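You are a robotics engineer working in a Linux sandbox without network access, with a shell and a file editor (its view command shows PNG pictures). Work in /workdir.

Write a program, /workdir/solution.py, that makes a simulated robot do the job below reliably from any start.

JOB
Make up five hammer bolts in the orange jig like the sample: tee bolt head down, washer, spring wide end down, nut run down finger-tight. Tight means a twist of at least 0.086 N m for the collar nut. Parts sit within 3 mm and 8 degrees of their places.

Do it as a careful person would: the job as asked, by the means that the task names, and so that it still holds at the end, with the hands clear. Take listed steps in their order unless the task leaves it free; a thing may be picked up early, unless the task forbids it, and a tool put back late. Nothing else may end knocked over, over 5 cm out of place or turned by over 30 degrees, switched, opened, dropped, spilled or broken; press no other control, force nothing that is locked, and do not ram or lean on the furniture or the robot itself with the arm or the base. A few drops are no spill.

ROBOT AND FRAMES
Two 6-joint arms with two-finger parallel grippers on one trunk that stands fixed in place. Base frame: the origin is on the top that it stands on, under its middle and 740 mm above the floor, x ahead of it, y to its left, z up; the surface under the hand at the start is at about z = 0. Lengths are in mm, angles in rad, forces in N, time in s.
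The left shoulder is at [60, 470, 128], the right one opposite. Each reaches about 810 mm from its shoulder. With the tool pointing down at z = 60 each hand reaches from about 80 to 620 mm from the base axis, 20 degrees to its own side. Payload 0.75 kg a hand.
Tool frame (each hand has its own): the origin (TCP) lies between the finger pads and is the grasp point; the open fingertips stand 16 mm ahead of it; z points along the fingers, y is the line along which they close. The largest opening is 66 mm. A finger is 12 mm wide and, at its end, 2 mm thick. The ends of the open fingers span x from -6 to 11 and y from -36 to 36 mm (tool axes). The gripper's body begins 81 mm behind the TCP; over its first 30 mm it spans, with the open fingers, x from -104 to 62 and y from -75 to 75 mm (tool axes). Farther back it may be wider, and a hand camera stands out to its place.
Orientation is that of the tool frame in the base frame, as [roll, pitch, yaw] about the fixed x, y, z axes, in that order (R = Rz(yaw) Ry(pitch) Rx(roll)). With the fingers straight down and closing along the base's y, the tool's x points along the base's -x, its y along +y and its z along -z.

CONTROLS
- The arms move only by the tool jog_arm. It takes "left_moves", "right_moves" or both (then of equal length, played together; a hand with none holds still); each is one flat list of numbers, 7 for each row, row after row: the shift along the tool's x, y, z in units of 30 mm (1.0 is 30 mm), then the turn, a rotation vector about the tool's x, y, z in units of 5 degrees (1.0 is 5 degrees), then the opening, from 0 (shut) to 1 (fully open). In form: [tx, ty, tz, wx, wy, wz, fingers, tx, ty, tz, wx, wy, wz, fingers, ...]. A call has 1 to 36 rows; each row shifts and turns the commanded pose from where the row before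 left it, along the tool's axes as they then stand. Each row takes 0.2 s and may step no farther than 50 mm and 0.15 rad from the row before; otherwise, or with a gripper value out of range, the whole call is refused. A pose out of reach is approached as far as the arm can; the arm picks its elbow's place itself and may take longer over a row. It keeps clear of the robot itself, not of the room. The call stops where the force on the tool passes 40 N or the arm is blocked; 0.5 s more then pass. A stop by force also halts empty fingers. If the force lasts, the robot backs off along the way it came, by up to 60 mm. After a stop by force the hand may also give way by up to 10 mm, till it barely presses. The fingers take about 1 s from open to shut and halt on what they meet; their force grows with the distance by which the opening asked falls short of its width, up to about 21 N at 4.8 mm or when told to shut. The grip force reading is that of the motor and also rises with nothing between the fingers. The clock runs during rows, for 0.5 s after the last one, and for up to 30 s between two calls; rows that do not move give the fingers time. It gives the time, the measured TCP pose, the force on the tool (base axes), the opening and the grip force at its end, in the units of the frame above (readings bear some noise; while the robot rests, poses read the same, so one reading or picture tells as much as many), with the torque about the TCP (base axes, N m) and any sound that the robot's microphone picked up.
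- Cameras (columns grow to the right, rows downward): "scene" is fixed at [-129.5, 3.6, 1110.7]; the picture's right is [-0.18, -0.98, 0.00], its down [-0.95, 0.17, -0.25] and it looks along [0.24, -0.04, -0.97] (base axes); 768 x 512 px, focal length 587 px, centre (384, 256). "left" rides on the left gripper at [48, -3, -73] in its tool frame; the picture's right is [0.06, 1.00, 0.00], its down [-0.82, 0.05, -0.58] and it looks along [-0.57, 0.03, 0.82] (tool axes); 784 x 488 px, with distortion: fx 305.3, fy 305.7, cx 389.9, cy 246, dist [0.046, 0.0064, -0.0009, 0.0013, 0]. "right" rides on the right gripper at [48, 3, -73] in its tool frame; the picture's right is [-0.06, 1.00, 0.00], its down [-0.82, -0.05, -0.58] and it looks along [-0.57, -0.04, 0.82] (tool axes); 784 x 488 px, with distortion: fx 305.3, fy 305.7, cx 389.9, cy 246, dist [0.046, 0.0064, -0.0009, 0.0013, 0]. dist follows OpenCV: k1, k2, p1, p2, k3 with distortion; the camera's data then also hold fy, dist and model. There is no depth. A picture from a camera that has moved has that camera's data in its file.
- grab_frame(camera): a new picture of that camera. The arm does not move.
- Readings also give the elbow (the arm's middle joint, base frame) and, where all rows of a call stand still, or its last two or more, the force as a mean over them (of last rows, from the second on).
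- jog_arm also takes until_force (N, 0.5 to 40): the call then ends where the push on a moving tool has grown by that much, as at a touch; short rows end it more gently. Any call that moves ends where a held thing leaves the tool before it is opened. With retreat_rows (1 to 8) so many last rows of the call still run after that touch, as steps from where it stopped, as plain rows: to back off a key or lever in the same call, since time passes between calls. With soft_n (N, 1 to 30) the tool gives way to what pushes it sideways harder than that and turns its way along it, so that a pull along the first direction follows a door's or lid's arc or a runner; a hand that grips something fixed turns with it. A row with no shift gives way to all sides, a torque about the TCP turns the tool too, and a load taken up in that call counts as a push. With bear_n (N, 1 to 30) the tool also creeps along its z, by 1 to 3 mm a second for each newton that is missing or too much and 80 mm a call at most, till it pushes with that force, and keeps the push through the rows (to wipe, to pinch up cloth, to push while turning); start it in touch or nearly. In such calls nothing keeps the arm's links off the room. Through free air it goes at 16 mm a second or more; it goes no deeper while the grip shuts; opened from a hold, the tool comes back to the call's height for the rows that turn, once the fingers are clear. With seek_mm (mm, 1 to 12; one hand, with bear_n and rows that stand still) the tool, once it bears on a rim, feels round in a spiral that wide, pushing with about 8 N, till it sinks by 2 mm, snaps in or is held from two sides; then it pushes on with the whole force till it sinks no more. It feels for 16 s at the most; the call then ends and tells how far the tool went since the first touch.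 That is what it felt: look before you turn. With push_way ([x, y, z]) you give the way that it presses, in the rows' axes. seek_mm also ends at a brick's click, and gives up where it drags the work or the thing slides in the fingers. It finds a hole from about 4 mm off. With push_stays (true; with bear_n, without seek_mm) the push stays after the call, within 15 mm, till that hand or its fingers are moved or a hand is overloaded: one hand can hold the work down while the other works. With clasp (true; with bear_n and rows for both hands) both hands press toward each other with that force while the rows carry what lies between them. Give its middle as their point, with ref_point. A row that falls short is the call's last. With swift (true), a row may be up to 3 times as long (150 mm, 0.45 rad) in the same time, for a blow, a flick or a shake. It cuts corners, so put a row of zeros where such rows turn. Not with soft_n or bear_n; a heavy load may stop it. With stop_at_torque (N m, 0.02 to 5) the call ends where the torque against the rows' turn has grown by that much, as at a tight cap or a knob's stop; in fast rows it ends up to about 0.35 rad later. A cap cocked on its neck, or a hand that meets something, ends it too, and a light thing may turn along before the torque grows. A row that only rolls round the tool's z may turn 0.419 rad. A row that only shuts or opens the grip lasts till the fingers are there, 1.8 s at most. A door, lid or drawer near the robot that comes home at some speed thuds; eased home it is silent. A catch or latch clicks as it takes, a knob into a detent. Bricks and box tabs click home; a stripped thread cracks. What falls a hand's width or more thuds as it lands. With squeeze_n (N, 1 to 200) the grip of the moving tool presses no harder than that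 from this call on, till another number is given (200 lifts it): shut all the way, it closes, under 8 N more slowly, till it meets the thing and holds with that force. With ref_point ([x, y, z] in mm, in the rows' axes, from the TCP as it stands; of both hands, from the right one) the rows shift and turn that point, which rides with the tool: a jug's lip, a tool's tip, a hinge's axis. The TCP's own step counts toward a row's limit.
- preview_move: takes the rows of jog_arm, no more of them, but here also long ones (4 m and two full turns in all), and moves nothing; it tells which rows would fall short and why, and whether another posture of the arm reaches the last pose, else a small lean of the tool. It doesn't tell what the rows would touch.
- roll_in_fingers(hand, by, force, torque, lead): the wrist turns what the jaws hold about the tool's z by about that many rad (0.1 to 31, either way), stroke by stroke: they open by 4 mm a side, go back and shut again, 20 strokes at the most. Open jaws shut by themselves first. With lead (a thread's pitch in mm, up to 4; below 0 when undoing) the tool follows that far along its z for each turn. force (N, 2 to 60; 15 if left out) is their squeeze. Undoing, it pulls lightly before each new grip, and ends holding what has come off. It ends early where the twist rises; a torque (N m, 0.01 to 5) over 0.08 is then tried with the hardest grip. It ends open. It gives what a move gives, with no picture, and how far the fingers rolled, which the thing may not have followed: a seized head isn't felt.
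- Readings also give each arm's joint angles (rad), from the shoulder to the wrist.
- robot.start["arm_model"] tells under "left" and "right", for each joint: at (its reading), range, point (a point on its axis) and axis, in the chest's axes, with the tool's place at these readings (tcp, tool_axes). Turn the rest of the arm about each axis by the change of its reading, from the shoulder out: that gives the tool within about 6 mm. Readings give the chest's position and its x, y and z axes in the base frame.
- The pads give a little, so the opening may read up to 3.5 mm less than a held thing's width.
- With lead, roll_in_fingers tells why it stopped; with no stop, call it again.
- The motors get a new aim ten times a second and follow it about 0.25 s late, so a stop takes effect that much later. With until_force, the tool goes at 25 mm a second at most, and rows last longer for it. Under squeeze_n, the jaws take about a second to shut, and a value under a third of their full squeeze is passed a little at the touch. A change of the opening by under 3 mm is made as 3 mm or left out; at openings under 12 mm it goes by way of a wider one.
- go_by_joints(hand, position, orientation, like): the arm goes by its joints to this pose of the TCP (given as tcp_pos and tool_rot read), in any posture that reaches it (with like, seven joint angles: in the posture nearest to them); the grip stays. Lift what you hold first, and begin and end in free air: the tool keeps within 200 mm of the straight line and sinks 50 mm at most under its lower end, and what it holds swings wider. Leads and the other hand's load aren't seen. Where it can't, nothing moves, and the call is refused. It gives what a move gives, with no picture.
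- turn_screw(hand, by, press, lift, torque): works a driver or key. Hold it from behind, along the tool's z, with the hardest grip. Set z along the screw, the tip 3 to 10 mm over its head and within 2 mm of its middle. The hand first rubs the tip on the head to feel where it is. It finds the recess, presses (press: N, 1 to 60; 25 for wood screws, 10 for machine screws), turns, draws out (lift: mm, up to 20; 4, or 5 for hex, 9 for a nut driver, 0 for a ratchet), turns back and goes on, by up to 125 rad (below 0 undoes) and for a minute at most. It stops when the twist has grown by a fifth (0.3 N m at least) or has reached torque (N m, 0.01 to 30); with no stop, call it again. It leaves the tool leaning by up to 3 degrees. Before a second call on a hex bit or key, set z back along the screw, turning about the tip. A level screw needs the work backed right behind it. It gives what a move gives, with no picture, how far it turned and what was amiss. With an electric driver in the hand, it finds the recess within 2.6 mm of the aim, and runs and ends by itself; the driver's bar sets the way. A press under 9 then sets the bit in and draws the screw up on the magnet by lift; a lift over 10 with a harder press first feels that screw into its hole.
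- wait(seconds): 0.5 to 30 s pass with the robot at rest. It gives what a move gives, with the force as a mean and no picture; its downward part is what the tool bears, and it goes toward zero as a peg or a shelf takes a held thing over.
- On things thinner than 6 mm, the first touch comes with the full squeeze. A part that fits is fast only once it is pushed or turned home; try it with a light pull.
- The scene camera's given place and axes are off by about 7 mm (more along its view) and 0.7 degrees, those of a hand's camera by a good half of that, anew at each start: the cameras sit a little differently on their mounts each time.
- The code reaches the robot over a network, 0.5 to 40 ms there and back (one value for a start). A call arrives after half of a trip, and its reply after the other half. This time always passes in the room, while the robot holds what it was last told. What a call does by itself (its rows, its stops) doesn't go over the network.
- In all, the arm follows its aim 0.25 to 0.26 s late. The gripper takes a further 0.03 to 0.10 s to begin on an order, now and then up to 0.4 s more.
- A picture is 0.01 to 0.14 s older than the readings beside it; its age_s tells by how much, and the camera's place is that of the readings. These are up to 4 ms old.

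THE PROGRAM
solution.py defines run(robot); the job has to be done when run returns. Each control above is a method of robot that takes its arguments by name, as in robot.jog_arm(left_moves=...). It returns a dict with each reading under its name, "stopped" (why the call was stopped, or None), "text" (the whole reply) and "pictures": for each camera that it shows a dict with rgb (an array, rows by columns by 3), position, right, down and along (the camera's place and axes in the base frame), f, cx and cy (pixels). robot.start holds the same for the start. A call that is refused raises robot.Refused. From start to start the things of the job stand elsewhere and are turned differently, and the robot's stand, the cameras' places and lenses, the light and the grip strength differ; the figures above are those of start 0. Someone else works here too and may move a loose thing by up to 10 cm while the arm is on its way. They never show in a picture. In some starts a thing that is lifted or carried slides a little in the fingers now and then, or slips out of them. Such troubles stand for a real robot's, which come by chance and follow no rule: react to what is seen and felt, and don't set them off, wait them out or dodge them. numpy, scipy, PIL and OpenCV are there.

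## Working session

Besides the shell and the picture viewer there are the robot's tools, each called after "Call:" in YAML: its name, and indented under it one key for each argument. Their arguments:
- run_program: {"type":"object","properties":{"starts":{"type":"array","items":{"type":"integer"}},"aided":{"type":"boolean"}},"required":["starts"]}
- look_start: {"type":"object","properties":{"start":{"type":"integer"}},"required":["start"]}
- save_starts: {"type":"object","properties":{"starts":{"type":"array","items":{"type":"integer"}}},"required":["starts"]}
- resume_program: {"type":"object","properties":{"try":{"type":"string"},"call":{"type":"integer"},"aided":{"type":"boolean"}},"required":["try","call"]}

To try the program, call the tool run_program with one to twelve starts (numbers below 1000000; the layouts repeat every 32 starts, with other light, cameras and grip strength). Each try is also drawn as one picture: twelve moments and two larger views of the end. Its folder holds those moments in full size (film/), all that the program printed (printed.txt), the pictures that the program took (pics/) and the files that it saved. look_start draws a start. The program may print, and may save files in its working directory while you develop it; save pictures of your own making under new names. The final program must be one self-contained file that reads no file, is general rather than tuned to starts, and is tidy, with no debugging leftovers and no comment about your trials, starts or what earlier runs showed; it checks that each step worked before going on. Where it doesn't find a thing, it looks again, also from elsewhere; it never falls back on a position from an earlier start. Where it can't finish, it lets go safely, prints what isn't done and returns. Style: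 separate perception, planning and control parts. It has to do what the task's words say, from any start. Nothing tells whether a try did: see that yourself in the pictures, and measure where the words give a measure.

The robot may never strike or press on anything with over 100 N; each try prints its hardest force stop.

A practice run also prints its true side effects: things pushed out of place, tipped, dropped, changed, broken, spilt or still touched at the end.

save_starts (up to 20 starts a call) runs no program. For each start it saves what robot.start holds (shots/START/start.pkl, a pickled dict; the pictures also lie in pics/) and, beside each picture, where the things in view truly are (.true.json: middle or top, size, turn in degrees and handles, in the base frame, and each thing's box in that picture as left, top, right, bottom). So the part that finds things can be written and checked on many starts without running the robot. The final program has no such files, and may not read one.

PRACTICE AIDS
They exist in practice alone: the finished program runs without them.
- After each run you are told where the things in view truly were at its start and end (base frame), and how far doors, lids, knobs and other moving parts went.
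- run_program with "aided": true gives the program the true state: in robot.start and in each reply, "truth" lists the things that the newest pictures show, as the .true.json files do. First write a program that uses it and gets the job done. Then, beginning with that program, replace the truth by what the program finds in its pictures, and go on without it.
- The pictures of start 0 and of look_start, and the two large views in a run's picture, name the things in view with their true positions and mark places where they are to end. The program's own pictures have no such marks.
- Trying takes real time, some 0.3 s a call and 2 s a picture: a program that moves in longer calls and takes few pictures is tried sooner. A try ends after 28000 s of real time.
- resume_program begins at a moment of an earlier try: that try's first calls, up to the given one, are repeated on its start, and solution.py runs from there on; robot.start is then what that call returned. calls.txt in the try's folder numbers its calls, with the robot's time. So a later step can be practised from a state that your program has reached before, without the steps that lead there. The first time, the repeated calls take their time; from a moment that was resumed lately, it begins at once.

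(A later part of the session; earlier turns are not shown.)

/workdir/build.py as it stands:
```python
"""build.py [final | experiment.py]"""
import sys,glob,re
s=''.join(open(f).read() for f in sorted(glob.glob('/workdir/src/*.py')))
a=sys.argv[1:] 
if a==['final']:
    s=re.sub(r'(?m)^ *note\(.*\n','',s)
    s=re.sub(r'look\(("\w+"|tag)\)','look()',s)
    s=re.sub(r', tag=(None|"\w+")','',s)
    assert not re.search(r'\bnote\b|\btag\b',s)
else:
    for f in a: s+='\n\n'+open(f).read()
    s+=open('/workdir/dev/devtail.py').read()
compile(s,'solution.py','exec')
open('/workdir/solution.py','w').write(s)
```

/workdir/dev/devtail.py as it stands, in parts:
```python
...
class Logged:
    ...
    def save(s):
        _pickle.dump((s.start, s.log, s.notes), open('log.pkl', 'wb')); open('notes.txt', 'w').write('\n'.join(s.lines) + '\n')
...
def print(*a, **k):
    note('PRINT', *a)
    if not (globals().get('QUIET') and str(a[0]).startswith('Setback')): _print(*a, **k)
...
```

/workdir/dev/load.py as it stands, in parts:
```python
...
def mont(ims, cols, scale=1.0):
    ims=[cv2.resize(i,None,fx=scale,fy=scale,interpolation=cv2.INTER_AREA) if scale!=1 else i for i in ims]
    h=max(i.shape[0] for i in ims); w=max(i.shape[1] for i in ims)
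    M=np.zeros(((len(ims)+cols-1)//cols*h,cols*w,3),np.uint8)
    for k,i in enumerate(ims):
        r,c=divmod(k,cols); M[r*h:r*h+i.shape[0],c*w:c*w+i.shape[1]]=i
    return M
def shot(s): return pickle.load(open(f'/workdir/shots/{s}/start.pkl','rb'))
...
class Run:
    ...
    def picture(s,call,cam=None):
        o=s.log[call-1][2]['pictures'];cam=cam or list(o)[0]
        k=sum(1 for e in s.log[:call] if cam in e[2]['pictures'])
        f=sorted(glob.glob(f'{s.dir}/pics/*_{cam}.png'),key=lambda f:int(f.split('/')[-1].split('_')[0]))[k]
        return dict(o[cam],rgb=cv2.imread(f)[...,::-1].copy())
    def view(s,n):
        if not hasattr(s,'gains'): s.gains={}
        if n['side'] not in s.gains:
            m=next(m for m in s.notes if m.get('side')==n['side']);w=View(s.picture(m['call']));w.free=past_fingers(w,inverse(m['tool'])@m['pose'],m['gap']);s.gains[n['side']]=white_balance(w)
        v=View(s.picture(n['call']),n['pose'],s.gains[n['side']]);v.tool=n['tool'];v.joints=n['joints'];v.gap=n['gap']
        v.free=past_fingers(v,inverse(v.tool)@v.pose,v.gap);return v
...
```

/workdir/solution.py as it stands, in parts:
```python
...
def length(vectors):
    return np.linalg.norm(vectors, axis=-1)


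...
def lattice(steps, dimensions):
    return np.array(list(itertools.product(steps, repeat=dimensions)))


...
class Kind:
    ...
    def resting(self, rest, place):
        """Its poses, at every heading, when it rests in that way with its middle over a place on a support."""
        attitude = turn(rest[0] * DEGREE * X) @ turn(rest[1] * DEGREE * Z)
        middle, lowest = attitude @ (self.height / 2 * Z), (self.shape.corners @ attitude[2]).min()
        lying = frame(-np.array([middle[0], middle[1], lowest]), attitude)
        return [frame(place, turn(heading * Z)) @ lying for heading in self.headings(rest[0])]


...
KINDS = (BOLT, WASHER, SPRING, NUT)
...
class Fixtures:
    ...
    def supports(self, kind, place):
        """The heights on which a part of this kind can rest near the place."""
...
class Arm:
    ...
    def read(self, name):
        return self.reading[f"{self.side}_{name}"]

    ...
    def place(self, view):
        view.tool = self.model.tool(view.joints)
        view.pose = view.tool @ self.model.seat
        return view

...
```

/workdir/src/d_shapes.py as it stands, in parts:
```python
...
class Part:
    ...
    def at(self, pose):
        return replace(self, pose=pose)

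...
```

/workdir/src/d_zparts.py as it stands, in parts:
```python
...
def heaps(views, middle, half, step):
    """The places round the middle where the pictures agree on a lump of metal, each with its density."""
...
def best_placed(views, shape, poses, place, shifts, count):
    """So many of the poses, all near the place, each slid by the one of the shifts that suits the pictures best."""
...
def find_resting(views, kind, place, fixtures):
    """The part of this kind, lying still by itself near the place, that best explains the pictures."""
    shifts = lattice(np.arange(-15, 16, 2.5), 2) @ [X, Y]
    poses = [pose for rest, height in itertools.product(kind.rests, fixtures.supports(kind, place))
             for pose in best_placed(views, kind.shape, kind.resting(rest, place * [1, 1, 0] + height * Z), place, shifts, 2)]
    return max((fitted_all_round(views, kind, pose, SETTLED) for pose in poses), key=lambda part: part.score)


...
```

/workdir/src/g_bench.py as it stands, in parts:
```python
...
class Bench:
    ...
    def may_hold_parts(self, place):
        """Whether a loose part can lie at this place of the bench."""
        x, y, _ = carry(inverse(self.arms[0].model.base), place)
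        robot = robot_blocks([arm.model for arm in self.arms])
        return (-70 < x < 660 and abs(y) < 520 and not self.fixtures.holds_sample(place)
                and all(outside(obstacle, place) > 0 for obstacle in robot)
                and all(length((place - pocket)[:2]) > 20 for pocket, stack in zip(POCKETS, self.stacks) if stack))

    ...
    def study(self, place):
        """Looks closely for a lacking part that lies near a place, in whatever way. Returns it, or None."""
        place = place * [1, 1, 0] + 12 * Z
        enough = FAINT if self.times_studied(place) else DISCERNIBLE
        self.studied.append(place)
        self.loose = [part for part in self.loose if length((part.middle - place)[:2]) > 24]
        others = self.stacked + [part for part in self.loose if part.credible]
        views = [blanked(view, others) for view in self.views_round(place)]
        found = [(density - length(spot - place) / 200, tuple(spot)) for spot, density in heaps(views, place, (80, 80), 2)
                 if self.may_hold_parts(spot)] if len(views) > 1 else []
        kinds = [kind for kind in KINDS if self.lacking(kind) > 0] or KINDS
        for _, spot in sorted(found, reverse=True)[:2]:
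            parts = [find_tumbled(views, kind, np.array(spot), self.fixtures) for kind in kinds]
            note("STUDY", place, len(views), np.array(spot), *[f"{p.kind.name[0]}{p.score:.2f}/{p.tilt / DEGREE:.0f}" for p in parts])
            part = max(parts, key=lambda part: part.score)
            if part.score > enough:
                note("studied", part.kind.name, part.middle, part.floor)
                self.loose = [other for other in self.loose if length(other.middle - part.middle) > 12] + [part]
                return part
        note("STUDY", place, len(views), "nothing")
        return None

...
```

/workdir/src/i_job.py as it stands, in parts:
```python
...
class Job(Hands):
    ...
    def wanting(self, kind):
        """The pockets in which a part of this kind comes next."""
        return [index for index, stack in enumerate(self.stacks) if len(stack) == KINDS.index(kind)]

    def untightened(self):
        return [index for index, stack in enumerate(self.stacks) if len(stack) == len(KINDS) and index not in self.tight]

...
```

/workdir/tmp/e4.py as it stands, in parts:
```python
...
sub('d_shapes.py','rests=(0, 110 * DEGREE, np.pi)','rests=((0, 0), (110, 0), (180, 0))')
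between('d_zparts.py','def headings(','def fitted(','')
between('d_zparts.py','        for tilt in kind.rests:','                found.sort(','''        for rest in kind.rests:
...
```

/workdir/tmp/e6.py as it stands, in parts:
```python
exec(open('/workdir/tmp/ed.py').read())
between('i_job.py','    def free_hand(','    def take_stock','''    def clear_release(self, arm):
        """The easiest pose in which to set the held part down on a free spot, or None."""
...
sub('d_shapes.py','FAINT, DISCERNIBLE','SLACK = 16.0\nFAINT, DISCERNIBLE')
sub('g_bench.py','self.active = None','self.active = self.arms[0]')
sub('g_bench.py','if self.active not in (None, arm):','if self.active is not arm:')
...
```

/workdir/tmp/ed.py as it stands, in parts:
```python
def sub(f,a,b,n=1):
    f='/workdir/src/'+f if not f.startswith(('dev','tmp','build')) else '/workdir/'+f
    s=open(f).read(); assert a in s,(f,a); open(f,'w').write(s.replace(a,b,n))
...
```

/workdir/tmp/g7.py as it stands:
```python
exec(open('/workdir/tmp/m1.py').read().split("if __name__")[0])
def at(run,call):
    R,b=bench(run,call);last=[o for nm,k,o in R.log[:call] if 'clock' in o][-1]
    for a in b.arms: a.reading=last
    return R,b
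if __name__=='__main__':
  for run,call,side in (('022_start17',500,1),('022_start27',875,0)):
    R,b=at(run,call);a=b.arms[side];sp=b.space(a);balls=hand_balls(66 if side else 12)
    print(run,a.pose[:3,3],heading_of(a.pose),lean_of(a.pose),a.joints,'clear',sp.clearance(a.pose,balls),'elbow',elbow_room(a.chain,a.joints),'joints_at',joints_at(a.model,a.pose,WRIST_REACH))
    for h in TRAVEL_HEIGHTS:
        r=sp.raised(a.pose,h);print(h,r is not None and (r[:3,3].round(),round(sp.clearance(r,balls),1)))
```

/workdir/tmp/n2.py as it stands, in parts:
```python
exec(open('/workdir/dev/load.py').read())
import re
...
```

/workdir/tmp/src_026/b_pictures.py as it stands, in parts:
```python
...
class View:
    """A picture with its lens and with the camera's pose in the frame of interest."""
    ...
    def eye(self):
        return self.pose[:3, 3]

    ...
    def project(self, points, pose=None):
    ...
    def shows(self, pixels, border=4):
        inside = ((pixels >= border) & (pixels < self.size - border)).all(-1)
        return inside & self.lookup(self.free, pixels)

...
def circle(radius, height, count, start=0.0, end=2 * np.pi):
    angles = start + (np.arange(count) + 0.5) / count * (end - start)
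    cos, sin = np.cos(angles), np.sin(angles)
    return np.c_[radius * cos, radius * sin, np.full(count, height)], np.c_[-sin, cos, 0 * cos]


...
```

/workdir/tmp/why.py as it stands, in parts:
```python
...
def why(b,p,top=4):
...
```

```bash
cd /workdir; cat > tmp/e7.py <<'E'
exec(open('/workdir/tmp/ed.py').read())
sub('d_zparts.py','''    shifts = lattice(np.arange(-15, 16, 2.5), 2) @ [X, Y]
    poses = [pose for rest, height in itertools.product(kind.rests, fixtures.supports(kind, place))
             for pose in best_placed(views, kind.shape, kind.resting(rest, place * [1, 1, 0] + height * Z), place, shifts, 2)]
''','''    shifts, poses = lattice(np.arange(-15, 16, 2.5), 2) @ [X, Y], []
    for rest, height in itertools.product(kind.rests, fixtures.supports(kind, place)):
        poses += best_placed(views, kind.shape, kind.resting(rest, np.r_[place[:2], height]), place, shifts, 2)
''')
sub('g_bench.py','''        found = [(density - length(spot - place) / 200, tuple(spot)) for spot, density in heaps(views, place, (80, 80), 2)
                 if self.may_hold_parts(spot)] if len(views) > 1 else []
''','''        lumps = heaps(views, place, (80, 80), 2) if len(views) > 1 else []
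        found = [(density - length(spot - place) / 200, tuple(spot))
                 for spot, density in lumps if self.may_hold_parts(spot)]
''')
sub('i_job.py','''        return [index for index, stack in enumerate(self.stacks) if len(stack) == len(KINDS) and index not in self.tight]''','''        return [index for index, stack in enumerate(self.stacks)
                if len(stack) == len(KINDS) and index not in self.tight]''')
E
python3 tmp/e7.py; rm -rf tmp/src_027; cp -r src tmp/src_027; python3 build.py final; awk 'length>120' solution.py | wc -l; python3 build.py
```

```text
0
```

Call:
run_program:
  starts: [100,101,102,103,104,105,106,107,108,109,110,111]

```text
start 100: the program ran to its end; ended at 3471 s after 1854 calls; force stops 0; side effects: none; picture: runs/027_start100/film.png
truly, at the start (base frame, mm): tee bolt middle [215.0, 345.0, 32.0], turned -90.0 degrees; wide washer middle [350.0, 345.0, 20.0], turned -90.0 degrees; cone spring middle [127.0, -153.0, 12.0], turned -119.0 degrees; tee bolt middle [215.0, 285.0, 32.0], turned -90.0 degrees; wide washer middle [350.0, 285.0, 20.0], turned -90.0 degrees; tee bolt middle [93.0, 145.0, 26.0], turned 125.0 degrees; wide washer middle [350.0, 225.0, 20.0], turned -90.0 degrees; cone spring middle [235.0, -499.0, 12.0], turned 36.0 degrees; wide washer middle [410.0, 315.0, 20.0], turned -90.0 degrees; cone spring middle [294.0, -288.0, 12.0], turned 132.0 degrees; tee bolt middle [275.0, 255.0, 32.0], turned -90.0 degrees; wide washer middle [410.0, 255.0, 20.0], turned -90.0 degrees; collar nut middle [343.0, -222.0, 7.0], turned 105.0 degrees; collar nut middle [412.0, -323.0, 7.0], turned 102.0 degrees; collar nut middle [349.0, -294.0, 7.0], turned 5.0 degrees; collar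 nut middle [469.0, -168.0, 7.0], turned 54.0 degrees
truly, at the end (base frame, mm): tee bolt middle [310.0, 44.0, 40.0], turned -93.0 degrees; wide washer middle [310.0, -20.0, 27.0], turned -124.0 degrees; cone spring middle [310.0, 44.0, 40.0], turned -136.0 degrees; tee bolt middle [309.0, 108.0, 40.0], turned -90.0 degrees; wide washer middle [310.0, 108.0, 27.0], turned -116.0 degrees; cone spring middle [310.0, -148.0, 40.0], turned -50.0 degrees; tee bolt middle [310.0, -84.0, 40.0], turned 87.0 degrees; wide washer middle [310.0, 44.0, 27.0], turned -125.0 degrees; cone spring middle [235.0, -499.0, 12.0], turned 36.0 degrees; tee bolt middle [310.0, -147.0, 40.0], turned 87.0 degrees; wide washer middle [310.0, -147.0, 27.0], turned -169.0 degrees; cone spring middle [311.0, -85.0, 40.0], turned 144.0 degrees; tee bolt middle [310.0, -20.0, 40.0], turned -93.0 degrees; wide washer middle [310.0, -84.0, 27.0], turned -105.0 degrees; cone spring middle [310.0, -21.0, 40.0], turned -178.0 degrees; collar nut middle [310.0, -147.0, 58.0], turned 42.0 degrees
Setback: no spring is in sight and in reach.
Setback: no spring is in sight and in reach.
Setback: no spring is in sight and in reach.
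Setback: no spring is in sight and in reach.
Setback: no spring is in sight and in reach.
Setback: no spring is in sight and in reach.
Setback: no spring is in sight and in reach.
Setback: no spring is in sight and in reach.
Setback: no spring is in sight and in reach.
Setback: no spring is in sight and in reach.
Setback: no spring is in sight and in reach.
Setback: no spring is in sight and in reach.
Not done: pocket 5 lacks its spring, nut.
calls 1854 cpu 351 wall 1972

start 101: the program ran to its end; ended at 1955 s after 1125 calls; force stops 0; side effects: none; picture: runs/027_start101/film.png
truly, at the start (base frame, mm): tee bolt middle [165.0, 345.0, 32.0], turned -90.0 degrees; wide washer middle [300.0, 345.0, 20.0], turned -90.0 degrees; cone spring middle [91.0, -128.0, 12.0], turned -59.0 degrees; tee bolt middle [165.0, 285.0, 32.0], turned -90.0 degrees; wide washer middle [300.0, 285.0, 20.0], turned -90.0 degrees; cone spring middle [65.0, -323.0, 12.0], turned -22.0 degrees; tee bolt middle [-13.0, 145.0, 26.0], turned 14.0 degrees; wide washer middle [300.0, 225.0, 20.0], turned -90.0 degrees; cone spring middle [163.0, -376.0, 12.0], turned 64.0 degrees; tee bolt middle [-22.0, 284.0, 26.0], turned -76.0 degrees; wide washer middle [360.0, 315.0, 20.0], turned -90.0 degrees; cone spring middle [211.0, -264.0, 12.0], turned 149.0 degrees; tee bolt middle [225.0, 255.0, 32.0], turned -90.0 degrees; wide washer middle [360.0, 255.0, 20.0], turned -90.0 degrees; cone spring middle [232.0, -344.0, 12.0], turned 170.0 degrees; collar nut middle [301.0, -240.0, 7.0], turned 123.0 degrees
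truly, at the end (base frame, mm): tee bolt middle [260.0, -148.0, 40.0], turned -93.0 degrees; wide washer middle [260.0, -20.0, 27.0], turned -135.0 degrees; cone spring middle [260.0, 45.0, 40.0], turned -99.0 degrees; tee bolt middle [260.0, 44.0, 40.0], turned -93.0 degrees; wide washer middle [260.0, 44.0, 27.0], turned -123.0 degrees; cone spring middle [260.0, -84.0, 40.0], turned -48.0 degrees; tee bolt middle [260.0, -83.0, 40.0], turned 87.0 degrees; wide washer middle [260.0, 108.0, 27.0], turned -128.0 degrees; cone spring middle [259.0, 108.0, 40.0], turned -125.0 degrees; tee bolt middle [260.0, 108.0, 40.0], turned -93.0 degrees; wide washer middle [259.0, -84.0, 27.0], turned -137.0 degrees; cone spring middle [260.0, -147.0, 40.0], turned 157.0 degrees; tee bolt middle [260.0, -20.0, 40.0], turned -93.0 degrees; wide washer middle [260.0, -147.0, 27.0], turned 167.0 degrees; cone spring middle [260.0, -19.0, 40.0], turned -164.0 degrees; collar nut middle [260.0, -20.0, 58.0], turned 109.0 degrees
Setback: the washer has gone from between the fingers.
Setback: a nut slipped out of the fingers.
All five hammer bolts are made up.
calls 1125 cpu 153 wall 1321

start 102: the program ran to its end; ended at 2089 s after 1175 calls; force stops 0; side effects: none; picture: runs/027_start102/film.png
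truly, at the start (base frame, mm): tee bolt middle [215.0, 345.0, 32.0], turned -90.0 degrees; wide washer middle [350.0, 345.0, 20.0], turned -90.0 degrees; cone spring middle [148.0, -176.0, 12.0], turned -84.0 degrees; tee bolt middle [215.0, 285.0, 32.0], turned -90.0 degrees; wide washer middle [350.0, 285.0, 20.0], turned -90.0 degrees; cone spring middle [171.0, -296.0, 12.0], turned -37.0 degrees; tee bolt middle [215.0, 225.0, 32.0], turned -90.0 degrees; wide washer middle [350.0, 225.0, 20.0], turned -90.0 degrees; cone spring middle [195.0, -373.0, 12.0], turned 20.0 degrees; tee bolt middle [95.0, 319.0, 26.0], turned 129.0 degrees; wide washer middle [410.0, 315.0, 20.0], turned -90.0 degrees; cone spring middle [376.0, -212.0, 12.0], turned 115.0 degrees; tee bolt middle [62.0, 234.0, 26.0], turned -57.0 degrees; wide washer middle [410.0, 255.0, 20.0], turned -90.0 degrees; cone spring middle [297.0, -282.0, 12.0], turned -169.0 degrees; collar nut middle [240.0, -197.0, 7.0], turned 108.0 degrees
truly, at the end (base frame, mm): tee bolt middle [310.0, -20.0, 40.0], turned 87.0 degrees; wide washer middle [311.0, 44.0, 27.0], turned -121.0 degrees; cone spring middle [311.0, -84.0, 40.0], turned -90.0 degrees; tee bolt middle [310.0, -148.0, 40.0], turned -93.0 degrees; wide washer middle [310.0, 108.0, 27.0], turned -124.0 degrees; cone spring middle [309.0, -147.0, 40.0], turned -42.0 degrees; tee bolt middle [310.0, 44.0, 40.0], turned -93.0 degrees; wide washer middle [309.0, -148.0, 27.0], turned 147.0 degrees; cone spring middle [310.0, 44.0, 40.0], turned 48.0 degrees; tee bolt middle [310.0, -84.0, 40.0], turned 87.0 degrees; wide washer middle [310.0, -85.0, 27.0], turned -169.0 degrees; cone spring middle [309.0, 107.0, 40.0], turned -152.0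 degrees; tee bolt middle [310.0, 108.0, 40.0], turned -93.0 degrees; wide washer middle [310.0, -21.0, 27.0], turned -108.0 degrees; cone spring middle [310.0, -20.0, 40.0], turned -147.0 degrees; collar nut middle [310.0, -148.0, 58.0], turned 101.0 degrees
Setback: a spring is not where it was seen.
All five hammer bolts are made up.
calls 1175 cpu 180 wall 1395

start 103: the program ran to its end; ended at 2042 s after 1186 calls; force stops 0; side effects: none; picture: runs/027_start103/film.png
truly, at the start (base frame, mm): tee bolt middle [1.0, 269.0, 26.0], turned 142.0 degrees; wide washer middle [350.0, 345.0, 20.0], turned -90.0 degrees; cone spring middle [120.0, -210.0, 12.0], turned -115.0 degrees; tee bolt middle [215.0, 285.0, 32.0], turned -90.0 degrees; wide washer middle [350.0, 285.0, 20.0], turned -90.0 degrees; cone spring middle [174.0, -301.0, 12.0], turned -16.0 degrees; tee bolt middle [144.0, 104.0, 26.0], turned 66.0 degrees; wide washer middle [350.0, 225.0, 20.0], turned -90.0 degrees; cone spring middle [193.0, -364.0, 12.0], turned 75.0 degrees; tee bolt middle [153.0, 239.0, 26.0], turned 10.0 degrees; wide washer middle [410.0, 315.0, 20.0], turned -90.0 degrees; cone spring middle [234.0, -245.0, 12.0], turned 83.0 degrees; tee bolt middle [275.0, 255.0, 32.0], turned -90.0 degrees; wide washer middle [410.0, 255.0, 20.0], turned -90.0 degrees; cone spring middle [320.0, -398.0, 12.0], turned -138.0 degrees; collar nut middle [370.0, -336.0, 7.0], turned 92.0 degrees
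truly, at the end (base frame, mm): wide washer middle [310.0, 108.0, 27.0], turned -139.0 degrees; cone spring middle [310.0, -21.0, 40.0], turned -130.0 degrees; tee bolt middle [310.0, 43.0, 40.0], turned -93.0 degrees; wide washer middle [310.0, 44.0, 27.0], turned -122.0 degrees; cone spring middle [309.0, -149.0, 40.0], turned -3.0 degrees; tee bolt middle [310.0, -148.0, 40.0], turned 87.0 degrees; wide washer middle [310.0, -20.0, 27.0], turned -126.0 degrees; cone spring middle [310.0, -85.0, 40.0], turned 84.0 degrees; tee bolt middle [310.0, 108.0, 40.0], turned 87.0 degrees; wide washer middle [310.0, -85.0, 27.0], turned -127.0 degrees; cone spring middle [311.0, 42.0, 40.0], turned 101.0 degrees; tee bolt middle [310.0, -84.0, 40.0], turned -92.0 degrees; wide washer middle [310.0, -148.0, 27.0], turned 98.0 degrees; cone spring middle [310.0, 106.0, 40.0], turned -108.0 degrees; collar nut middle [310.0, -21.0, 58.0], turned 109.0 degrees; collar nut middle [310.0, 43.0, 58.0], turned 167.0 degrees
All five hammer bolts are made up.
calls 1186 cpu 139 wall 1303

start 104: the program ran to its end; ended at 2011 s after 1166 calls; force stops 0; side effects: none; picture: runs/027_start104/film.png
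truly, at the start (base frame, mm): tee bolt middle [215.0, 345.0, 32.0], turned -90.0 degrees; wide washer middle [350.0, 345.0, 20.0], turned -90.0 degrees; cone spring middle [140.0, -175.0, 12.0], turned -77.0 degrees; tee bolt middle [215.0, 285.0, 32.0], turned -90.0 degrees; wide washer middle [350.0, 285.0, 20.0], turned -90.0 degrees; cone spring middle [145.0, -243.0, 12.0], turned -7.0 degrees; tee bolt middle [215.0, 225.0, 32.0], turned -90.0 degrees; wide washer middle [350.0, 225.0, 20.0], turned -90.0 degrees; cone spring middle [122.0, -326.0, 12.0], turned 59.0 degrees; tee bolt middle [57.0, 339.0, 26.0], turned 48.0 degrees; wide washer middle [410.0, 315.0, 20.0], turned -90.0 degrees; cone spring middle [337.0, -250.0, 12.0], turned 87.0 degrees; tee bolt middle [87.0, 182.0, 26.0], turned -71.0 degrees; wide washer middle [410.0, 255.0, 20.0], turned -90.0 degrees; cone spring middle [397.0, -260.0, 12.0], turned -156.0 degrees; collar nut middle [381.0, -164.0, 7.0], turned 73.0 degrees
truly, at the end (base frame, mm): tee bolt middle [310.0, -84.0, 40.0], turned 87.0 degrees; wide washer middle [310.0, 44.0, 27.0], turned -129.0 degrees; cone spring middle [309.0, 44.0, 40.0], turned -95.0 degrees; tee bolt middle [310.0, -19.0, 40.0], turned -93.0 degrees; wide washer middle [309.0, 108.0, 27.0], turned -123.0 degrees; cone spring middle [310.0, -85.0, 40.0], turned -29.0 degrees; tee bolt middle [310.0, 44.0, 40.0], turned -93.0 degrees; wide washer middle [310.0, -149.0, 27.0], turned 170.0 degrees; cone spring middle [310.0, -149.0, 40.0], turned 59.0 degrees; tee bolt middle [310.0, -148.0, 40.0], turned -93.0 degrees; wide washer middle [309.0, -20.0, 27.0], turned -132.0 degrees; cone spring middle [311.0, -19.0, 40.0], turned 110.0 degrees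; tee bolt middle [310.0, 108.0, 40.0], turned -93.0 degrees; wide washer middle [310.0, -84.0, 27.0], turned -141.0 degrees; cone spring middle [310.0, 108.0, 40.0], turned -86.0 degrees; collar nut middle [310.0, 108.0, 58.0], turned 158.0 degrees
All five hammer bolts are made up.
calls 1166 cpu 147 wall 1328

start 105: the program ran to its end; ended at 2491 s after 1382 calls; force stops 0; side effects: none; picture: runs/027_start105/film.png
truly, at the start (base frame, mm): tee bolt middle [188.0, 406.0, 26.0], turned -15.0 degrees; wide washer middle [350.0, 345.0, 20.0], turned -90.0 degrees; cone spring middle [125.0, -155.0, 12.0], turned -61.0 degrees; tee bolt middle [215.0, 285.0, 32.0], turned -90.0 degrees; wide washer middle [350.0, 285.0, 20.0], turned -90.0 degrees; cone spring middle [137.0, -334.0, 12.0], turned -37.0 degrees; tee bolt middle [215.0, 225.0, 32.0], turned -90.0 degrees; wide washer middle [350.0, 225.0, 20.0], turned -90.0 degrees; cone spring middle [257.0, -425.0, 12.0], turned 26.0 degrees; tee bolt middle [275.0, 315.0, 32.0], turned -90.0 degrees; wide washer middle [410.0, 315.0, 20.0], turned -90.0 degrees; cone spring middle [197.0, -224.0, 12.0], turned 124.0 degrees; tee bolt middle [275.0, 255.0, 32.0], turned -90.0 degrees; wide washer middle [410.0, 255.0, 20.0], turned -90.0 degrees; cone spring middle [322.0, -314.0, 12.0], turned -143.0 degrees; collar nut middle [373.0, -198.0, 7.0], turned -168.0 degrees
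truly, at the end (base frame, mm): tee bolt middle [310.0, -83.0, 40.0], turned 87.0 degrees; wide washer middle [310.0, 44.0, 27.0], turned -89.0 degrees; cone spring middle [311.0, -20.0, 40.0], turned -81.0 degrees; tee bolt middle [310.0, -20.0, 40.0], turned 87.0 degrees; wide washer middle [311.0, 109.0, 27.0], turned -129.0 degrees; cone spring middle [310.0, -147.0, 40.0], turned -28.0 degrees; tee bolt middle [310.0, 44.0, 40.0], turned -93.0 degrees; wide washer middle [311.0, -147.0, 27.0], turned -132.0 degrees; cone spring middle [312.0, 108.0, 40.0], turned 134.0 degrees; tee bolt middle [310.0, -148.0, 40.0], turned -93.0 degrees; wide washer middle [310.0, -19.0, 27.0], turned -86.0 degrees; cone spring middle [310.0, -84.0, 40.0], turned 129.0 degrees; tee bolt middle [310.0, 108.0, 40.0], turned 87.0 degrees; wide washer middle [310.0, -83.0, 27.0], turned -125.0 degrees; cone spring middle [310.0, 45.0, 40.0], turned -92.0 degrees; collar nut middle [310.0, 108.0, 58.0], turned -73.0 degrees
Setback: the bolt does not go down.
Setback: the bolt does not go down.
Setback: a bolt slipped out of the fingers.
Setback: the nut does not run down to the spring.
Setback: the nut has gone from between the fingers.
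All five hammer bolts are made up.
calls 1382 cpu 217 wall 1580

start 106: the program ran to its end; ended at 2142 s after 1201 calls; force stops 0; side effects: none; picture: runs/027_start106/film.png
truly, at the start (base frame, mm): tee bolt middle [215.0, 445.0, 32.0], turned -90.0 degrees; wide washer middle [350.0, 445.0, 20.0], turned -90.0 degrees; cone spring middle [109.0, -147.0, 12.0], turned -72.0 degrees; tee bolt middle [215.0, 385.0, 32.0], turned -90.0 degrees; wide washer middle [350.0, 385.0, 20.0], turned -90.0 degrees; cone spring middle [178.0, -174.0, 12.0], turned -57.0 degrees; tee bolt middle [69.0, 266.0, 26.0], turned -61.0 degrees; wide washer middle [350.0, 325.0, 20.0], turned -90.0 degrees; cone spring middle [142.0, -292.0, 12.0], turned 30.0 degrees; tee bolt middle [275.0, 415.0, 32.0], turned -90.0 degrees; wide washer middle [410.0, 415.0, 20.0], turned -90.0 degrees; cone spring middle [290.0, -153.0, 12.0], turned 97.0 degrees; tee bolt middle [275.0, 355.0, 32.0], turned -90.0 degrees; wide washer middle [410.0, 355.0, 20.0], turned -90.0 degrees; cone spring middle [219.0, -248.0, 12.0], turned -154.0 degrees; collar nut middle [464.0, -94.0, 7.0], turned 107.0 degrees
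truly, at the end (base frame, mm): tee bolt middle [310.0, -48.0, 40.0], turned 87.0 degrees; wide washer middle [310.0, -48.0, 27.0], turned -92.0 degrees; cone spring middle [311.0, 144.0, 40.0], turned -98.0 degrees; tee bolt middle [310.0, 16.0, 40.0], turned -93.0 degrees; wide washer middle [309.0, 207.0, 27.0], turned -127.0 degrees; cone spring middle [311.0, 80.0, 40.0], turned -66.0 degrees; tee bolt middle [310.0, 208.0, 40.0], turned -93.0 degrees; wide washer middle [311.0, 81.0, 27.0], turned -118.0 degrees; cone spring middle [310.0, 16.0, 40.0], turned 20.0 degrees; tee bolt middle [310.0, 80.0, 40.0], turned -93.0 degrees; wide washer middle [310.0, 16.0, 27.0], turned -147.0 degrees; cone spring middle [311.0, 209.0, 40.0], turned 103.0 degrees; tee bolt middle [310.0, 144.0, 40.0], turned -93.0 degrees; wide washer middle [310.0, 144.0, 27.0], turned -130.0 degrees; cone spring middle [310.0, -48.0, 40.0], turned -170.0 degrees; collar nut middle [310.0, 16.0, 58.0], turned 163.0 degrees
Setback: the hand does not get down to a bolt.
Setback: the nut has gone from between the fingers.
All five hammer bolts are made up.
calls 1201 cpu 196 wall 1401

start 107: the program ran to its end; ended at 2139 s after 1277 calls; force stops 0; side effects: none; picture: runs/027_start107/film.png
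truly, at the start (base frame, mm): tee bolt middle [115.0, 345.0, 32.0], turned -90.0 degrees; wide washer middle [250.0, 345.0, 20.0], turned -90.0 degrees; cone spring middle [90.0, -258.0, 12.0], turned -64.0 degrees; tee bolt middle [115.0, 285.0, 32.0], turned -90.0 degrees; wide washer middle [250.0, 285.0, 20.0], turned -90.0 degrees; cone spring middle [115.0, -320.0, 12.0], turned -20.0 degrees; tee bolt middle [115.0, 225.0, 32.0], turned -90.0 degrees; wide washer middle [250.0, 225.0, 20.0], turned -90.0 degrees; cone spring middle [202.0, -429.0, 12.0], turned 44.0 degrees; tee bolt middle [175.0, 315.0, 32.0], turned -90.0 degrees; wide washer middle [310.0, 315.0, 20.0], turned -90.0 degrees; cone spring middle [241.0, -328.0, 12.0], turned 131.0 degrees; tee bolt middle [175.0, 255.0, 32.0], turned -90.0 degrees; wide washer middle [310.0, 255.0, 20.0], turned -90.0 degrees; cone spring middle [173.0, -335.0, 12.0], turned 170.0 degrees; collar nut middle [164.0, -226.0, 7.0], turned 69.0 degrees
truly, at the end (base frame, mm): tee bolt middle [210.0, -148.0, 40.0], turned -93.0 degrees; wide washer middle [210.0, 44.0, 27.0], turned -112.0 degrees; cone spring middle [210.0, 44.0, 40.0], turned -95.0 degrees; tee bolt middle [210.0, 45.0, 40.0], turned -93.0 degrees; wide washer middle [210.0, 108.0, 27.0], turned -103.0 degrees; cone spring middle [210.0, -149.0, 40.0], turned -46.0 degrees; tee bolt middle [210.0, -84.0, 40.0], turned 87.0 degrees; wide washer middle [211.0, -19.0, 27.0], turned -105.0 degrees; cone spring middle [210.0, 108.0, 40.0], turned 25.0 degrees; tee bolt middle [210.0, -20.0, 40.0], turned -93.0 degrees; wide washer middle [210.0, -85.0, 27.0], turned -128.0 degrees; cone spring middle [210.0, -20.0, 40.0], turned 160.0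 degrees; tee bolt middle [210.0, 108.0, 40.0], turned -93.0 degrees; wide washer middle [210.0, -149.0, 27.0], turned 13.0 degrees; cone spring middle [210.0, -84.0, 40.0], turned 173.0 degrees; collar nut middle [210.0, -20.0, 58.0], turned 41.0 degrees
Setback: the spring has slid in the fingers.
All five hammer bolts are made up.
calls 1277 cpu 131 wall 1321

start 108: the program ran to its end; ended at 1989 s after 1133 calls; force stops 0; side effects: none; picture: runs/027_start108/film.png
truly, at the start (base frame, mm): tee bolt middle [165.0, 345.0, 32.0], turned -90.0 degrees; wide washer middle [300.0, 345.0, 20.0], turned -90.0 degrees; cone spring middle [68.0, -184.0, 12.0], turned -84.0 degrees; tee bolt middle [165.0, 285.0, 32.0], turned -90.0 degrees; wide washer middle [300.0, 285.0, 20.0], turned -90.0 degrees; cone spring middle [288.0, -370.0, 12.0], turned -16.0 degrees; tee bolt middle [165.0, 225.0, 32.0], turned -90.0 degrees; wide washer middle [300.0, 225.0, 20.0], turned -90.0 degrees; cone spring middle [166.0, -297.0, 12.0], turned 22.0 degrees; tee bolt middle [225.0, 315.0, 32.0], turned -90.0 degrees; wide washer middle [360.0, 315.0, 20.0], turned -90.0 degrees; cone spring middle [293.0, -244.0, 12.0], turned 116.0 degrees; tee bolt middle [225.0, 255.0, 32.0], turned -90.0 degrees; wide washer middle [360.0, 255.0, 20.0], turned -90.0 degrees; cone spring middle [106.0, -264.0, 12.0], turned 180.0 degrees; collar nut middle [192.0, -148.0, 7.0], turned 88.0 degrees
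truly, at the end (base frame, mm): tee bolt middle [260.0, -148.0, 40.0], turned -93.0 degrees; wide washer middle [260.0, -20.0, 27.0], turned -129.0 degrees; cone spring middle [260.0, 45.0, 40.0], turned -123.0 degrees; tee bolt middle [260.0, 108.0, 40.0], turned -93.0 degrees; wide washer middle [259.0, 43.0, 27.0], turned -124.0 degrees; cone spring middle [261.0, 107.0, 40.0], turned 31.0 degrees; tee bolt middle [260.0, -20.0, 40.0], turned -93.0 degrees; wide washer middle [260.0, 108.0, 27.0], turned -97.0 degrees; cone spring middle [260.0, -148.0, 40.0], turned 16.0 degrees; tee bolt middle [260.0, 45.0, 40.0], turned -93.0 degrees; wide washer middle [260.0, -83.0, 27.0], turned -32.0 degrees; cone spring middle [260.0, -20.0, 40.0], turned 140.0 degrees; tee bolt middle [260.0, -84.0, 40.0], turned 87.0 degrees; wide washer middle [261.0, -147.0, 27.0], turned -169.0 degrees; cone spring middle [260.0, -83.0, 40.0], turned 171.0 degrees; collar nut middle [260.0, -20.0, 58.0], turned 45.0 degrees
Setback: a bolt is not where it was seen.
Setback: the spring has gone from between the fingers.
All five hammer bolts are made up.
calls 1133 cpu 169 wall 1354

start 109: the program ran to its end; ended at 2195 s after 1215 calls; force stops 1, the hardest at 40 N; side effects: none; picture: runs/027_start109/film.png
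truly, at the start (base frame, mm): tee bolt middle [215.0, 445.0, 32.0], turned -90.0 degrees; wide washer middle [350.0, 445.0, 20.0], turned -90.0 degrees; cone spring middle [102.0, -48.0, 12.0], turned -89.0 degrees; tee bolt middle [215.0, 385.0, 32.0], turned -90.0 degrees; wide washer middle [350.0, 385.0, 20.0], turned -90.0 degrees; cone spring middle [156.0, -171.0, 12.0], turned -11.0 degrees; tee bolt middle [215.0, 325.0, 32.0], turned -90.0 degrees; wide washer middle [350.0, 325.0, 20.0], turned -90.0 degrees; cone spring middle [127.0, -252.0, 12.0], turned 34.0 degrees; tee bolt middle [275.0, 415.0, 32.0], turned -90.0 degrees; wide washer middle [410.0, 415.0, 20.0], turned -90.0 degrees; cone spring middle [386.0, -118.0, 12.0], turned 99.0 degrees; tee bolt middle [30.0, 222.0, 26.0], turned 31.0 degrees; wide washer middle [410.0, 355.0, 20.0], turned -90.0 degrees; cone spring middle [274.0, -222.0, 12.0], turned -141.0 degrees; collar nut middle [206.0, -84.0, 7.0], turned 111.0 degrees
truly, at the end (base frame, mm): tee bolt middle [310.0, 17.0, 40.0], turned -93.0 degrees; wide washer middle [310.0, -48.0, 27.0], turned -152.0 degrees; cone spring middle [311.0, 207.0, 40.0], turned -98.0 degrees; tee bolt middle [310.0, 144.0, 40.0], turned -93.0 degrees; wide washer middle [309.0, 207.0, 27.0], turned -120.0 degrees; cone spring middle [310.0, 17.0, 40.0], turned -26.0 degrees; tee bolt middle [310.0, 208.0, 40.0], turned -93.0 degrees; wide washer middle [310.0, 80.0, 27.0], turned -128.0 degrees; cone spring middle [310.0, -49.0, 40.0], turned 20.0 degrees; wide washer middle [310.0, 17.0, 27.0], turned -141.0 degrees; cone spring middle [310.0, 144.0, 40.0], turned 179.0 degrees; wide washer middle [310.0, 144.0, 27.0], turned -122.0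 degrees; cone spring middle [309.0, 80.0, 40.0], turned -109.0 degrees; collar nut middle [310.0, -49.0, 58.0], turned 105.0 degrees; collar nut middle [310.0, 17.0, 58.0], turned 106.0 degrees; collar nut middle [310.0, 80.0, 58.0], turned -133.0 degrees
Setback: a bolt slipped out of the fingers.
Setback: the fingers did not close on the bolt.
Setback: the spring has gone from between the fingers.
All five hammer bolts are made up.
calls 1215 cpu 206 wall 1416

start 110: the program ran to its end; ended at 2457 s after 1321 calls; force stops 0; side effects: none; picture: runs/027_start110/film.png
truly, at the start (base frame, mm): tee bolt middle [62.0, 264.0, 26.0], turned 80.0 degrees; wide washer middle [350.0, 345.0, 20.0], turned -90.0 degrees; cone spring middle [151.0, -149.0, 12.0], turned -127.0 degrees; tee bolt middle [215.0, 285.0, 32.0], turned -90.0 degrees; wide washer middle [350.0, 285.0, 20.0], turned -90.0 degrees; cone spring middle [341.0, -237.0, 12.0], turned 9.0 degrees; tee bolt middle [215.0, 225.0, 32.0], turned -90.0 degrees; wide washer middle [350.0, 225.0, 20.0], turned -90.0 degrees; cone spring middle [126.0, -260.0, 12.0], turned 78.0 degrees; tee bolt middle [275.0, 315.0, 32.0], turned -90.0 degrees; wide washer middle [410.0, 315.0, 20.0], turned -90.0 degrees; cone spring middle [236.0, -245.0, 12.0], turned 97.0 degrees; tee bolt middle [9.0, 134.0, 26.0], turned -116.0 degrees; wide washer middle [410.0, 255.0, 20.0], turned -90.0 degrees; cone spring middle [333.0, -400.0, 12.0], turned -171.0 degrees; collar nut middle [422.0, -128.0, 7.0], turned 92.0 degrees
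truly, at the end (base frame, mm): tee bolt middle [310.0, 108.0, 40.0], turned 87.0 degrees; wide washer middle [309.0, 45.0, 27.0], turned -134.0 degrees; cone spring middle [309.0, 108.0, 40.0], turned -87.0 degrees; tee bolt middle [310.0, -20.0, 40.0], turned -93.0 degrees; wide washer middle [310.0, 108.0, 27.0], turned -122.0 degrees; cone spring middle [310.0, -19.0, 40.0], turned 16.0 degrees; tee bolt middle [310.0, 44.0, 40.0], turned -93.0 degrees; wide washer middle [310.0, -84.0, 27.0], turned 82.0 degrees; cone spring middle [310.0, -147.0, 40.0], turned 51.0 degrees; tee bolt middle [310.0, -147.0, 40.0], turned -93.0 degrees; wide washer middle [310.0, -20.0, 27.0], turned -121.0 degrees; cone spring middle [309.0, -84.0, 40.0], turned 103.0 degrees; tee bolt middle [310.0, -84.0, 40.0], turned 87.0 degrees; wide washer middle [310.0, -147.0, 27.0], turned 172.0 degrees; cone spring middle [310.0, 44.0, 40.0], turned -113.0 degrees; collar nut middle [310.0, -84.0, 58.0], turned -75.0 degrees
Setback: a bolt slipped out of the fingers.
Setback: a spring slipped out of the fingers.
All five hammer bolts are made up.
calls 1321 cpu 247 wall 1610

start 111: the program ran to its end; ended at 2087 s after 1201 calls; force stops 0; side effects: none; picture: runs/027_start111/film.png
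truly, at the start (base frame, mm): tee bolt middle [264.0, 417.0, 26.0], turned -22.0 degrees; wide washer middle [350.0, 345.0, 20.0], turned -90.0 degrees; cone spring middle [120.0, -260.0, 12.0], turned -54.0 degrees; tee bolt middle [215.0, 285.0, 32.0], turned -90.0 degrees; wide washer middle [350.0, 285.0, 20.0], turned -90.0 degrees; cone spring middle [208.0, -218.0, 12.0], turned 8.0 degrees; tee bolt middle [215.0, 225.0, 32.0], turned -90.0 degrees; wide washer middle [350.0, 225.0, 20.0], turned -90.0 degrees; cone spring middle [189.0, -315.0, 12.0], turned 61.0 degrees; tee bolt middle [275.0, 315.0, 32.0], turned -90.0 degrees; wide washer middle [410.0, 315.0, 20.0], turned -90.0 degrees; cone spring middle [395.0, -194.0, 12.0], turned 91.0 degrees; tee bolt middle [275.0, 255.0, 32.0], turned -90.0 degrees; wide washer middle [410.0, 255.0, 20.0], turned -90.0 degrees; cone spring middle [271.0, -231.0, 12.0], turned -171.0 degrees; collar nut middle [459.0, -264.0, 7.0], turned 96.0 degrees
truly, at the end (base frame, mm): tee bolt middle [310.0, 108.0, 40.0], turned -93.0 degrees; wide washer middle [310.0, -19.0, 27.0], turned -130.0 degrees; cone spring middle [311.0, -19.0, 40.0], turned -63.0 degrees; tee bolt middle [310.0, -20.0, 40.0], turned -93.0 degrees; wide washer middle [310.0, 108.0, 27.0], turned -125.0 degrees; cone spring middle [309.0, 109.0, 40.0], turned 83.0 degrees; tee bolt middle [310.0, 44.0, 40.0], turned -93.0 degrees; wide washer middle [310.0, 43.0, 27.0], turned -127.0 degrees; cone spring middle [310.0, -148.0, 40.0], turned 73.0 degrees; tee bolt middle [310.0, -84.0, 40.0], turned -93.0 degrees; wide washer middle [310.0, -84.0, 27.0], turned -160.0 degrees; cone spring middle [309.0, 44.0, 40.0], turned 98.0 degrees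; tee bolt middle [310.0, -148.0, 40.0], turned -93.0 degrees; wide washer middle [310.0, -147.0, 27.0], turned 102.0 degrees; cone spring middle [310.0, -85.0, 40.0], turned -169.0 degrees; collar nut middle [310.0, 44.0, 58.0], turned 165.0 degrees
Setback: a bolt slipped out of the fingers.
All five hammer bolts are made up.
calls 1201 cpu 150 wall 1333
```

```bash
cd /workdir; grep -n "SURVEY\|LEADS" runs/027_start100/notes.txt | head -6 | cut -c1-230; grep -c . runs/027_start100/notes.txt; grep "STUDY" runs/027_start100/notes.txt | head -12 | cut -c1-120; cat > tmp/n7.py <<'E'
exec(open('/workdir/tmp/why.py').read().split("\nif __name__")[0])
R=Run('027_start100'); c=[int(l.split()[0]) for l in open(R.dir+'/notes.txt') if ' SURVEY ' in l][0]
R,b=at('027_start100',c); P=np.array([235-310,-499+20,12.]); print(b.may_hold_parts(P), [ (np.round(r[[0,4,8,12,16]])) for r in b.fixtures.racks+b.fixtures.stands] if b.fixtures else None) if b.fixtures else None
ims=[]
for n in [n for n in R.notes if n['call']<=c][-12:]:
    v=R.view(n); px=v.project(P)
    if n['side']=='right':
        print(n['call'],v.eye.round(),px.round(),v.shows(px),round(length((P-v.eye)[:2])/v.eye[2],2))
        im=v.rgb.copy(); cv2.circle(im,tuple(px.astype(int).tolist()),25,(255,0,0),1); ims.append(im)
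save(mont(ims,3,0.5))
E
python3 tmp/n7.py
```

```text
1:114 SURVEY w0.81 w0.80 w0.80 w0.80 w0.79 n0.76 n0.75 n0.75 n0.74 n0.71 b0.69 b0.62 b0.61 b0.58 s0.57 s0.54 b0.52 s0.50 s0.48 s0.31 n0.26 b0.27/105 b0.23 b0.22 b0.21 b0.21 n0.21/106
2:114 LEADS -8,176:0.16 -118,218:0.18 -10,218:0.25 6,218:0.20 119,218:0.28 5,391:0.17 -7,389:0.24 121,391:0.28
117:545 SURVEY n0.77 n0.75 n0.74 n0.72 n0.72 s0.33 b0.36/105 b0.29 s0.26 b0.25 b0.25 b0.25/106
118:545 LEADS -67,-482:0.34 -37,-118:0.17 -119,219:0.22 -9,219:0.25 8,219:0.25 119,219:0.27 -10,388:0.18 119,388:0.18
123:614 SURVEY n0.74 n0.74 n0.73 n0.71 n0.66 s0.31 n0.28 b0.28 n0.29/180 n0.23 b0.22/107
124:614 LEADS -79,-476:0.39 -117,218:0.19 -5,219:0.22 10,219:0.20 121,219:0.28 -12,389:0.27 8,392:0.18 121,391:0.22
351
479 STUDY [119.3 218.0 12.0] 4 nothing
492 STUDY [121.3 391.5 12.0] 4 nothing
505 STUDY [-10.3 217.8 12.0] 4 nothing
545 STUDY [-67.0 -482.3 12.0] 0 nothing
559 STUDY [-118.8 219.1 12.0] 4 nothing
572 STUDY [-10.4 388.1 12.0] 4 nothing
614 STUDY [-78.9 -475.8 12.0] 0 nothing
628 STUDY [120.6 218.6 12.0] 4 nothing
641 STUDY [-12.4 389.4 12.0] 4 nothing
695 STUDY [-10.2 218.9 12.0] 4 nothing
708 STUDY [121.3 391.3 12.0] 4 nothing
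721 STUDY [8.2 218.3 12.0] 4 nothing
78 [-275. -219.  328.] [180. 331.] False 1.0
81 [-213. -218.  330.] [166. 239.] False 0.89
84 [-154. -218.  326.] [121. 137.] True 0.84
87 [ -42. -217.  326.] [ 27. -24.] False 0.81
90 [  68. -214.  327.] [-226. -412.] False 0.92
93 [ 129. -216.  316.] [ -994. -1505.] False 1.05
```

View /workdir/tmp/a.png

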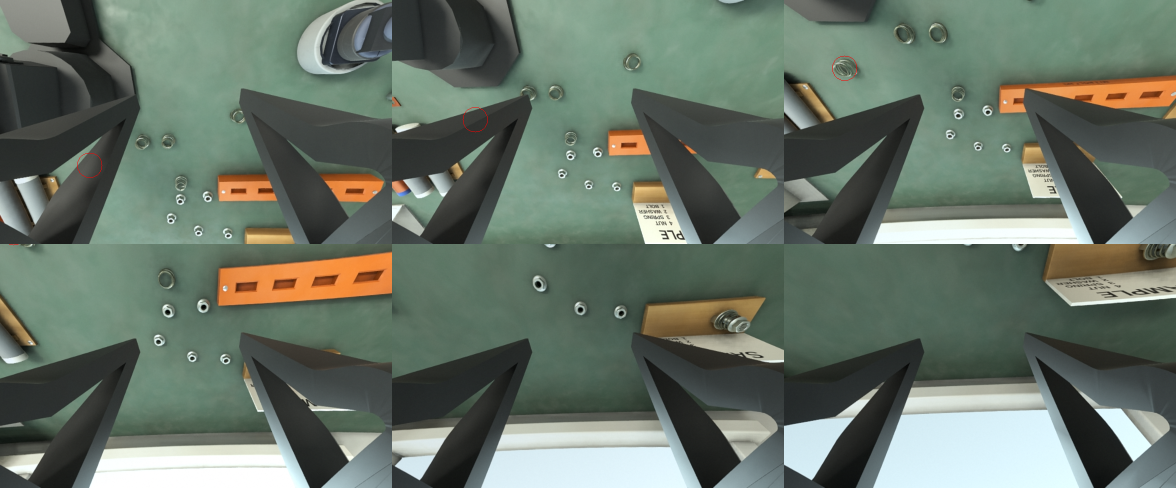

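```bash
cd /workdir; ls shots | tr '\n' ' '; ls shots/4 shots/4/pics; cat > tmp/n8.py <<'E'
import json,glob,numpy as np,collections
P=collections.defaultdict(dict)
for f in glob.glob('/workdir/shots/*/**/*.true.json',recursive=True):
    s=int(f.split('/')[3])%32; d=json.load(open(f))
    for t in d if isinstance(d,list) else d.get('things',[]):
        c=t.get('centre') or t.get('middle'); 
        if c: P[s][(t['name'],round(c[0]/5),round(c[1]/5))]=c
A=[(s,k[0],*np.round(c[:2])) for s in P for k,c in P[s].items()]
print(len(P),collections.Counter(a[1] for a in A))
for a in sorted(A,key=lambda a:-abs(a[3]))[:22]: print(a[0],a[1].split()[-1],int(a[2]),int(a[3]),end='; ')
print()
for a in sorted(A,key=lambda a:np.hypot(a[2]-60,abs(a[3])-470))[:14]: print(a[0],a[1].split()[-1],int(a[2]),int(a[3]),end='; ')
E
python3 tmp/n8.py
```

```text
0 1 10 11 12 13 14 15 16 17 18 19 2 20 21 22 23 24 25 26 27 28 29 3 30 31 4 5 6 7 8 9 shots/4:
pics
start.pkl

shots/4/pics:
000_left.json
000_left.png
000_left.true.json
000_right.json
000_right.png
000_right.true.json
000_scene.json
000_scene.png
000_scene.true.json
32 Counter({'wide washer': 160, 'tee bolt': 157, 'cone spring': 156, 'collar nut': 39})
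4 spring 235 -499; 21 bolt 215 445; 21 washer 350 445; 13 bolt 215 445; 13 washer 350 445; 30 bolt 215 445; 30 washer 350 445; 24 bolt 215 445; 24 washer 350 445; 10 bolt 215 445; 10 washer 350 445; 2 spring 258 -433; 11 spring 202 -429; 17 spring 330 -428; 3 spring 331 -426; 9 spring 257 -425; 15 bolt 265 417; 21 bolt 275 415; 21 washer 410 415; 13 bolt 275 415; 13 washer 410 415; 30 bolt 275 415; 
```

View /workdir/shots/4/pics/000_scene.png

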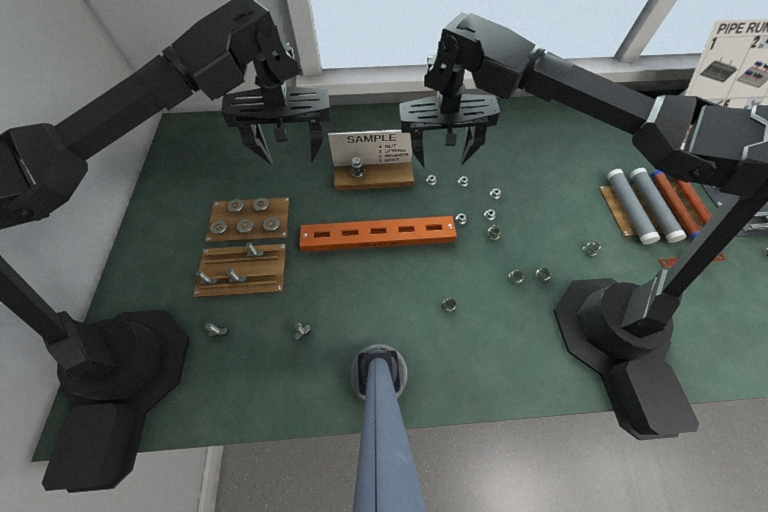

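```bash
cd /workdir; cat > tmp/n9.py <<'E'
exec(open('/workdir/dev/load.py').read())
ims=[]
for s in range(32):
    v=View(shot(s)['pictures']['scene'])
    xs,ys=np.meshgrid(np.arange(700,-100,-4.0),np.arange(-400,-900,-4.0),indexing='ij')
    px=v.project(np.dstack([xs,ys,0*xs])).astype(np.float32)
    im=cv2.remap(v.rgb,px[...,0],px[...,1],cv2.INTER_LINEAR); im[:,40]=(255,0,0); cv2.putText(im,str(s),(2,12),0,0.4,(255,255,0)); ims.append(im)
save(mont(ims,11))
E
python3 tmp/n9.py
```

```text
(no output)
```

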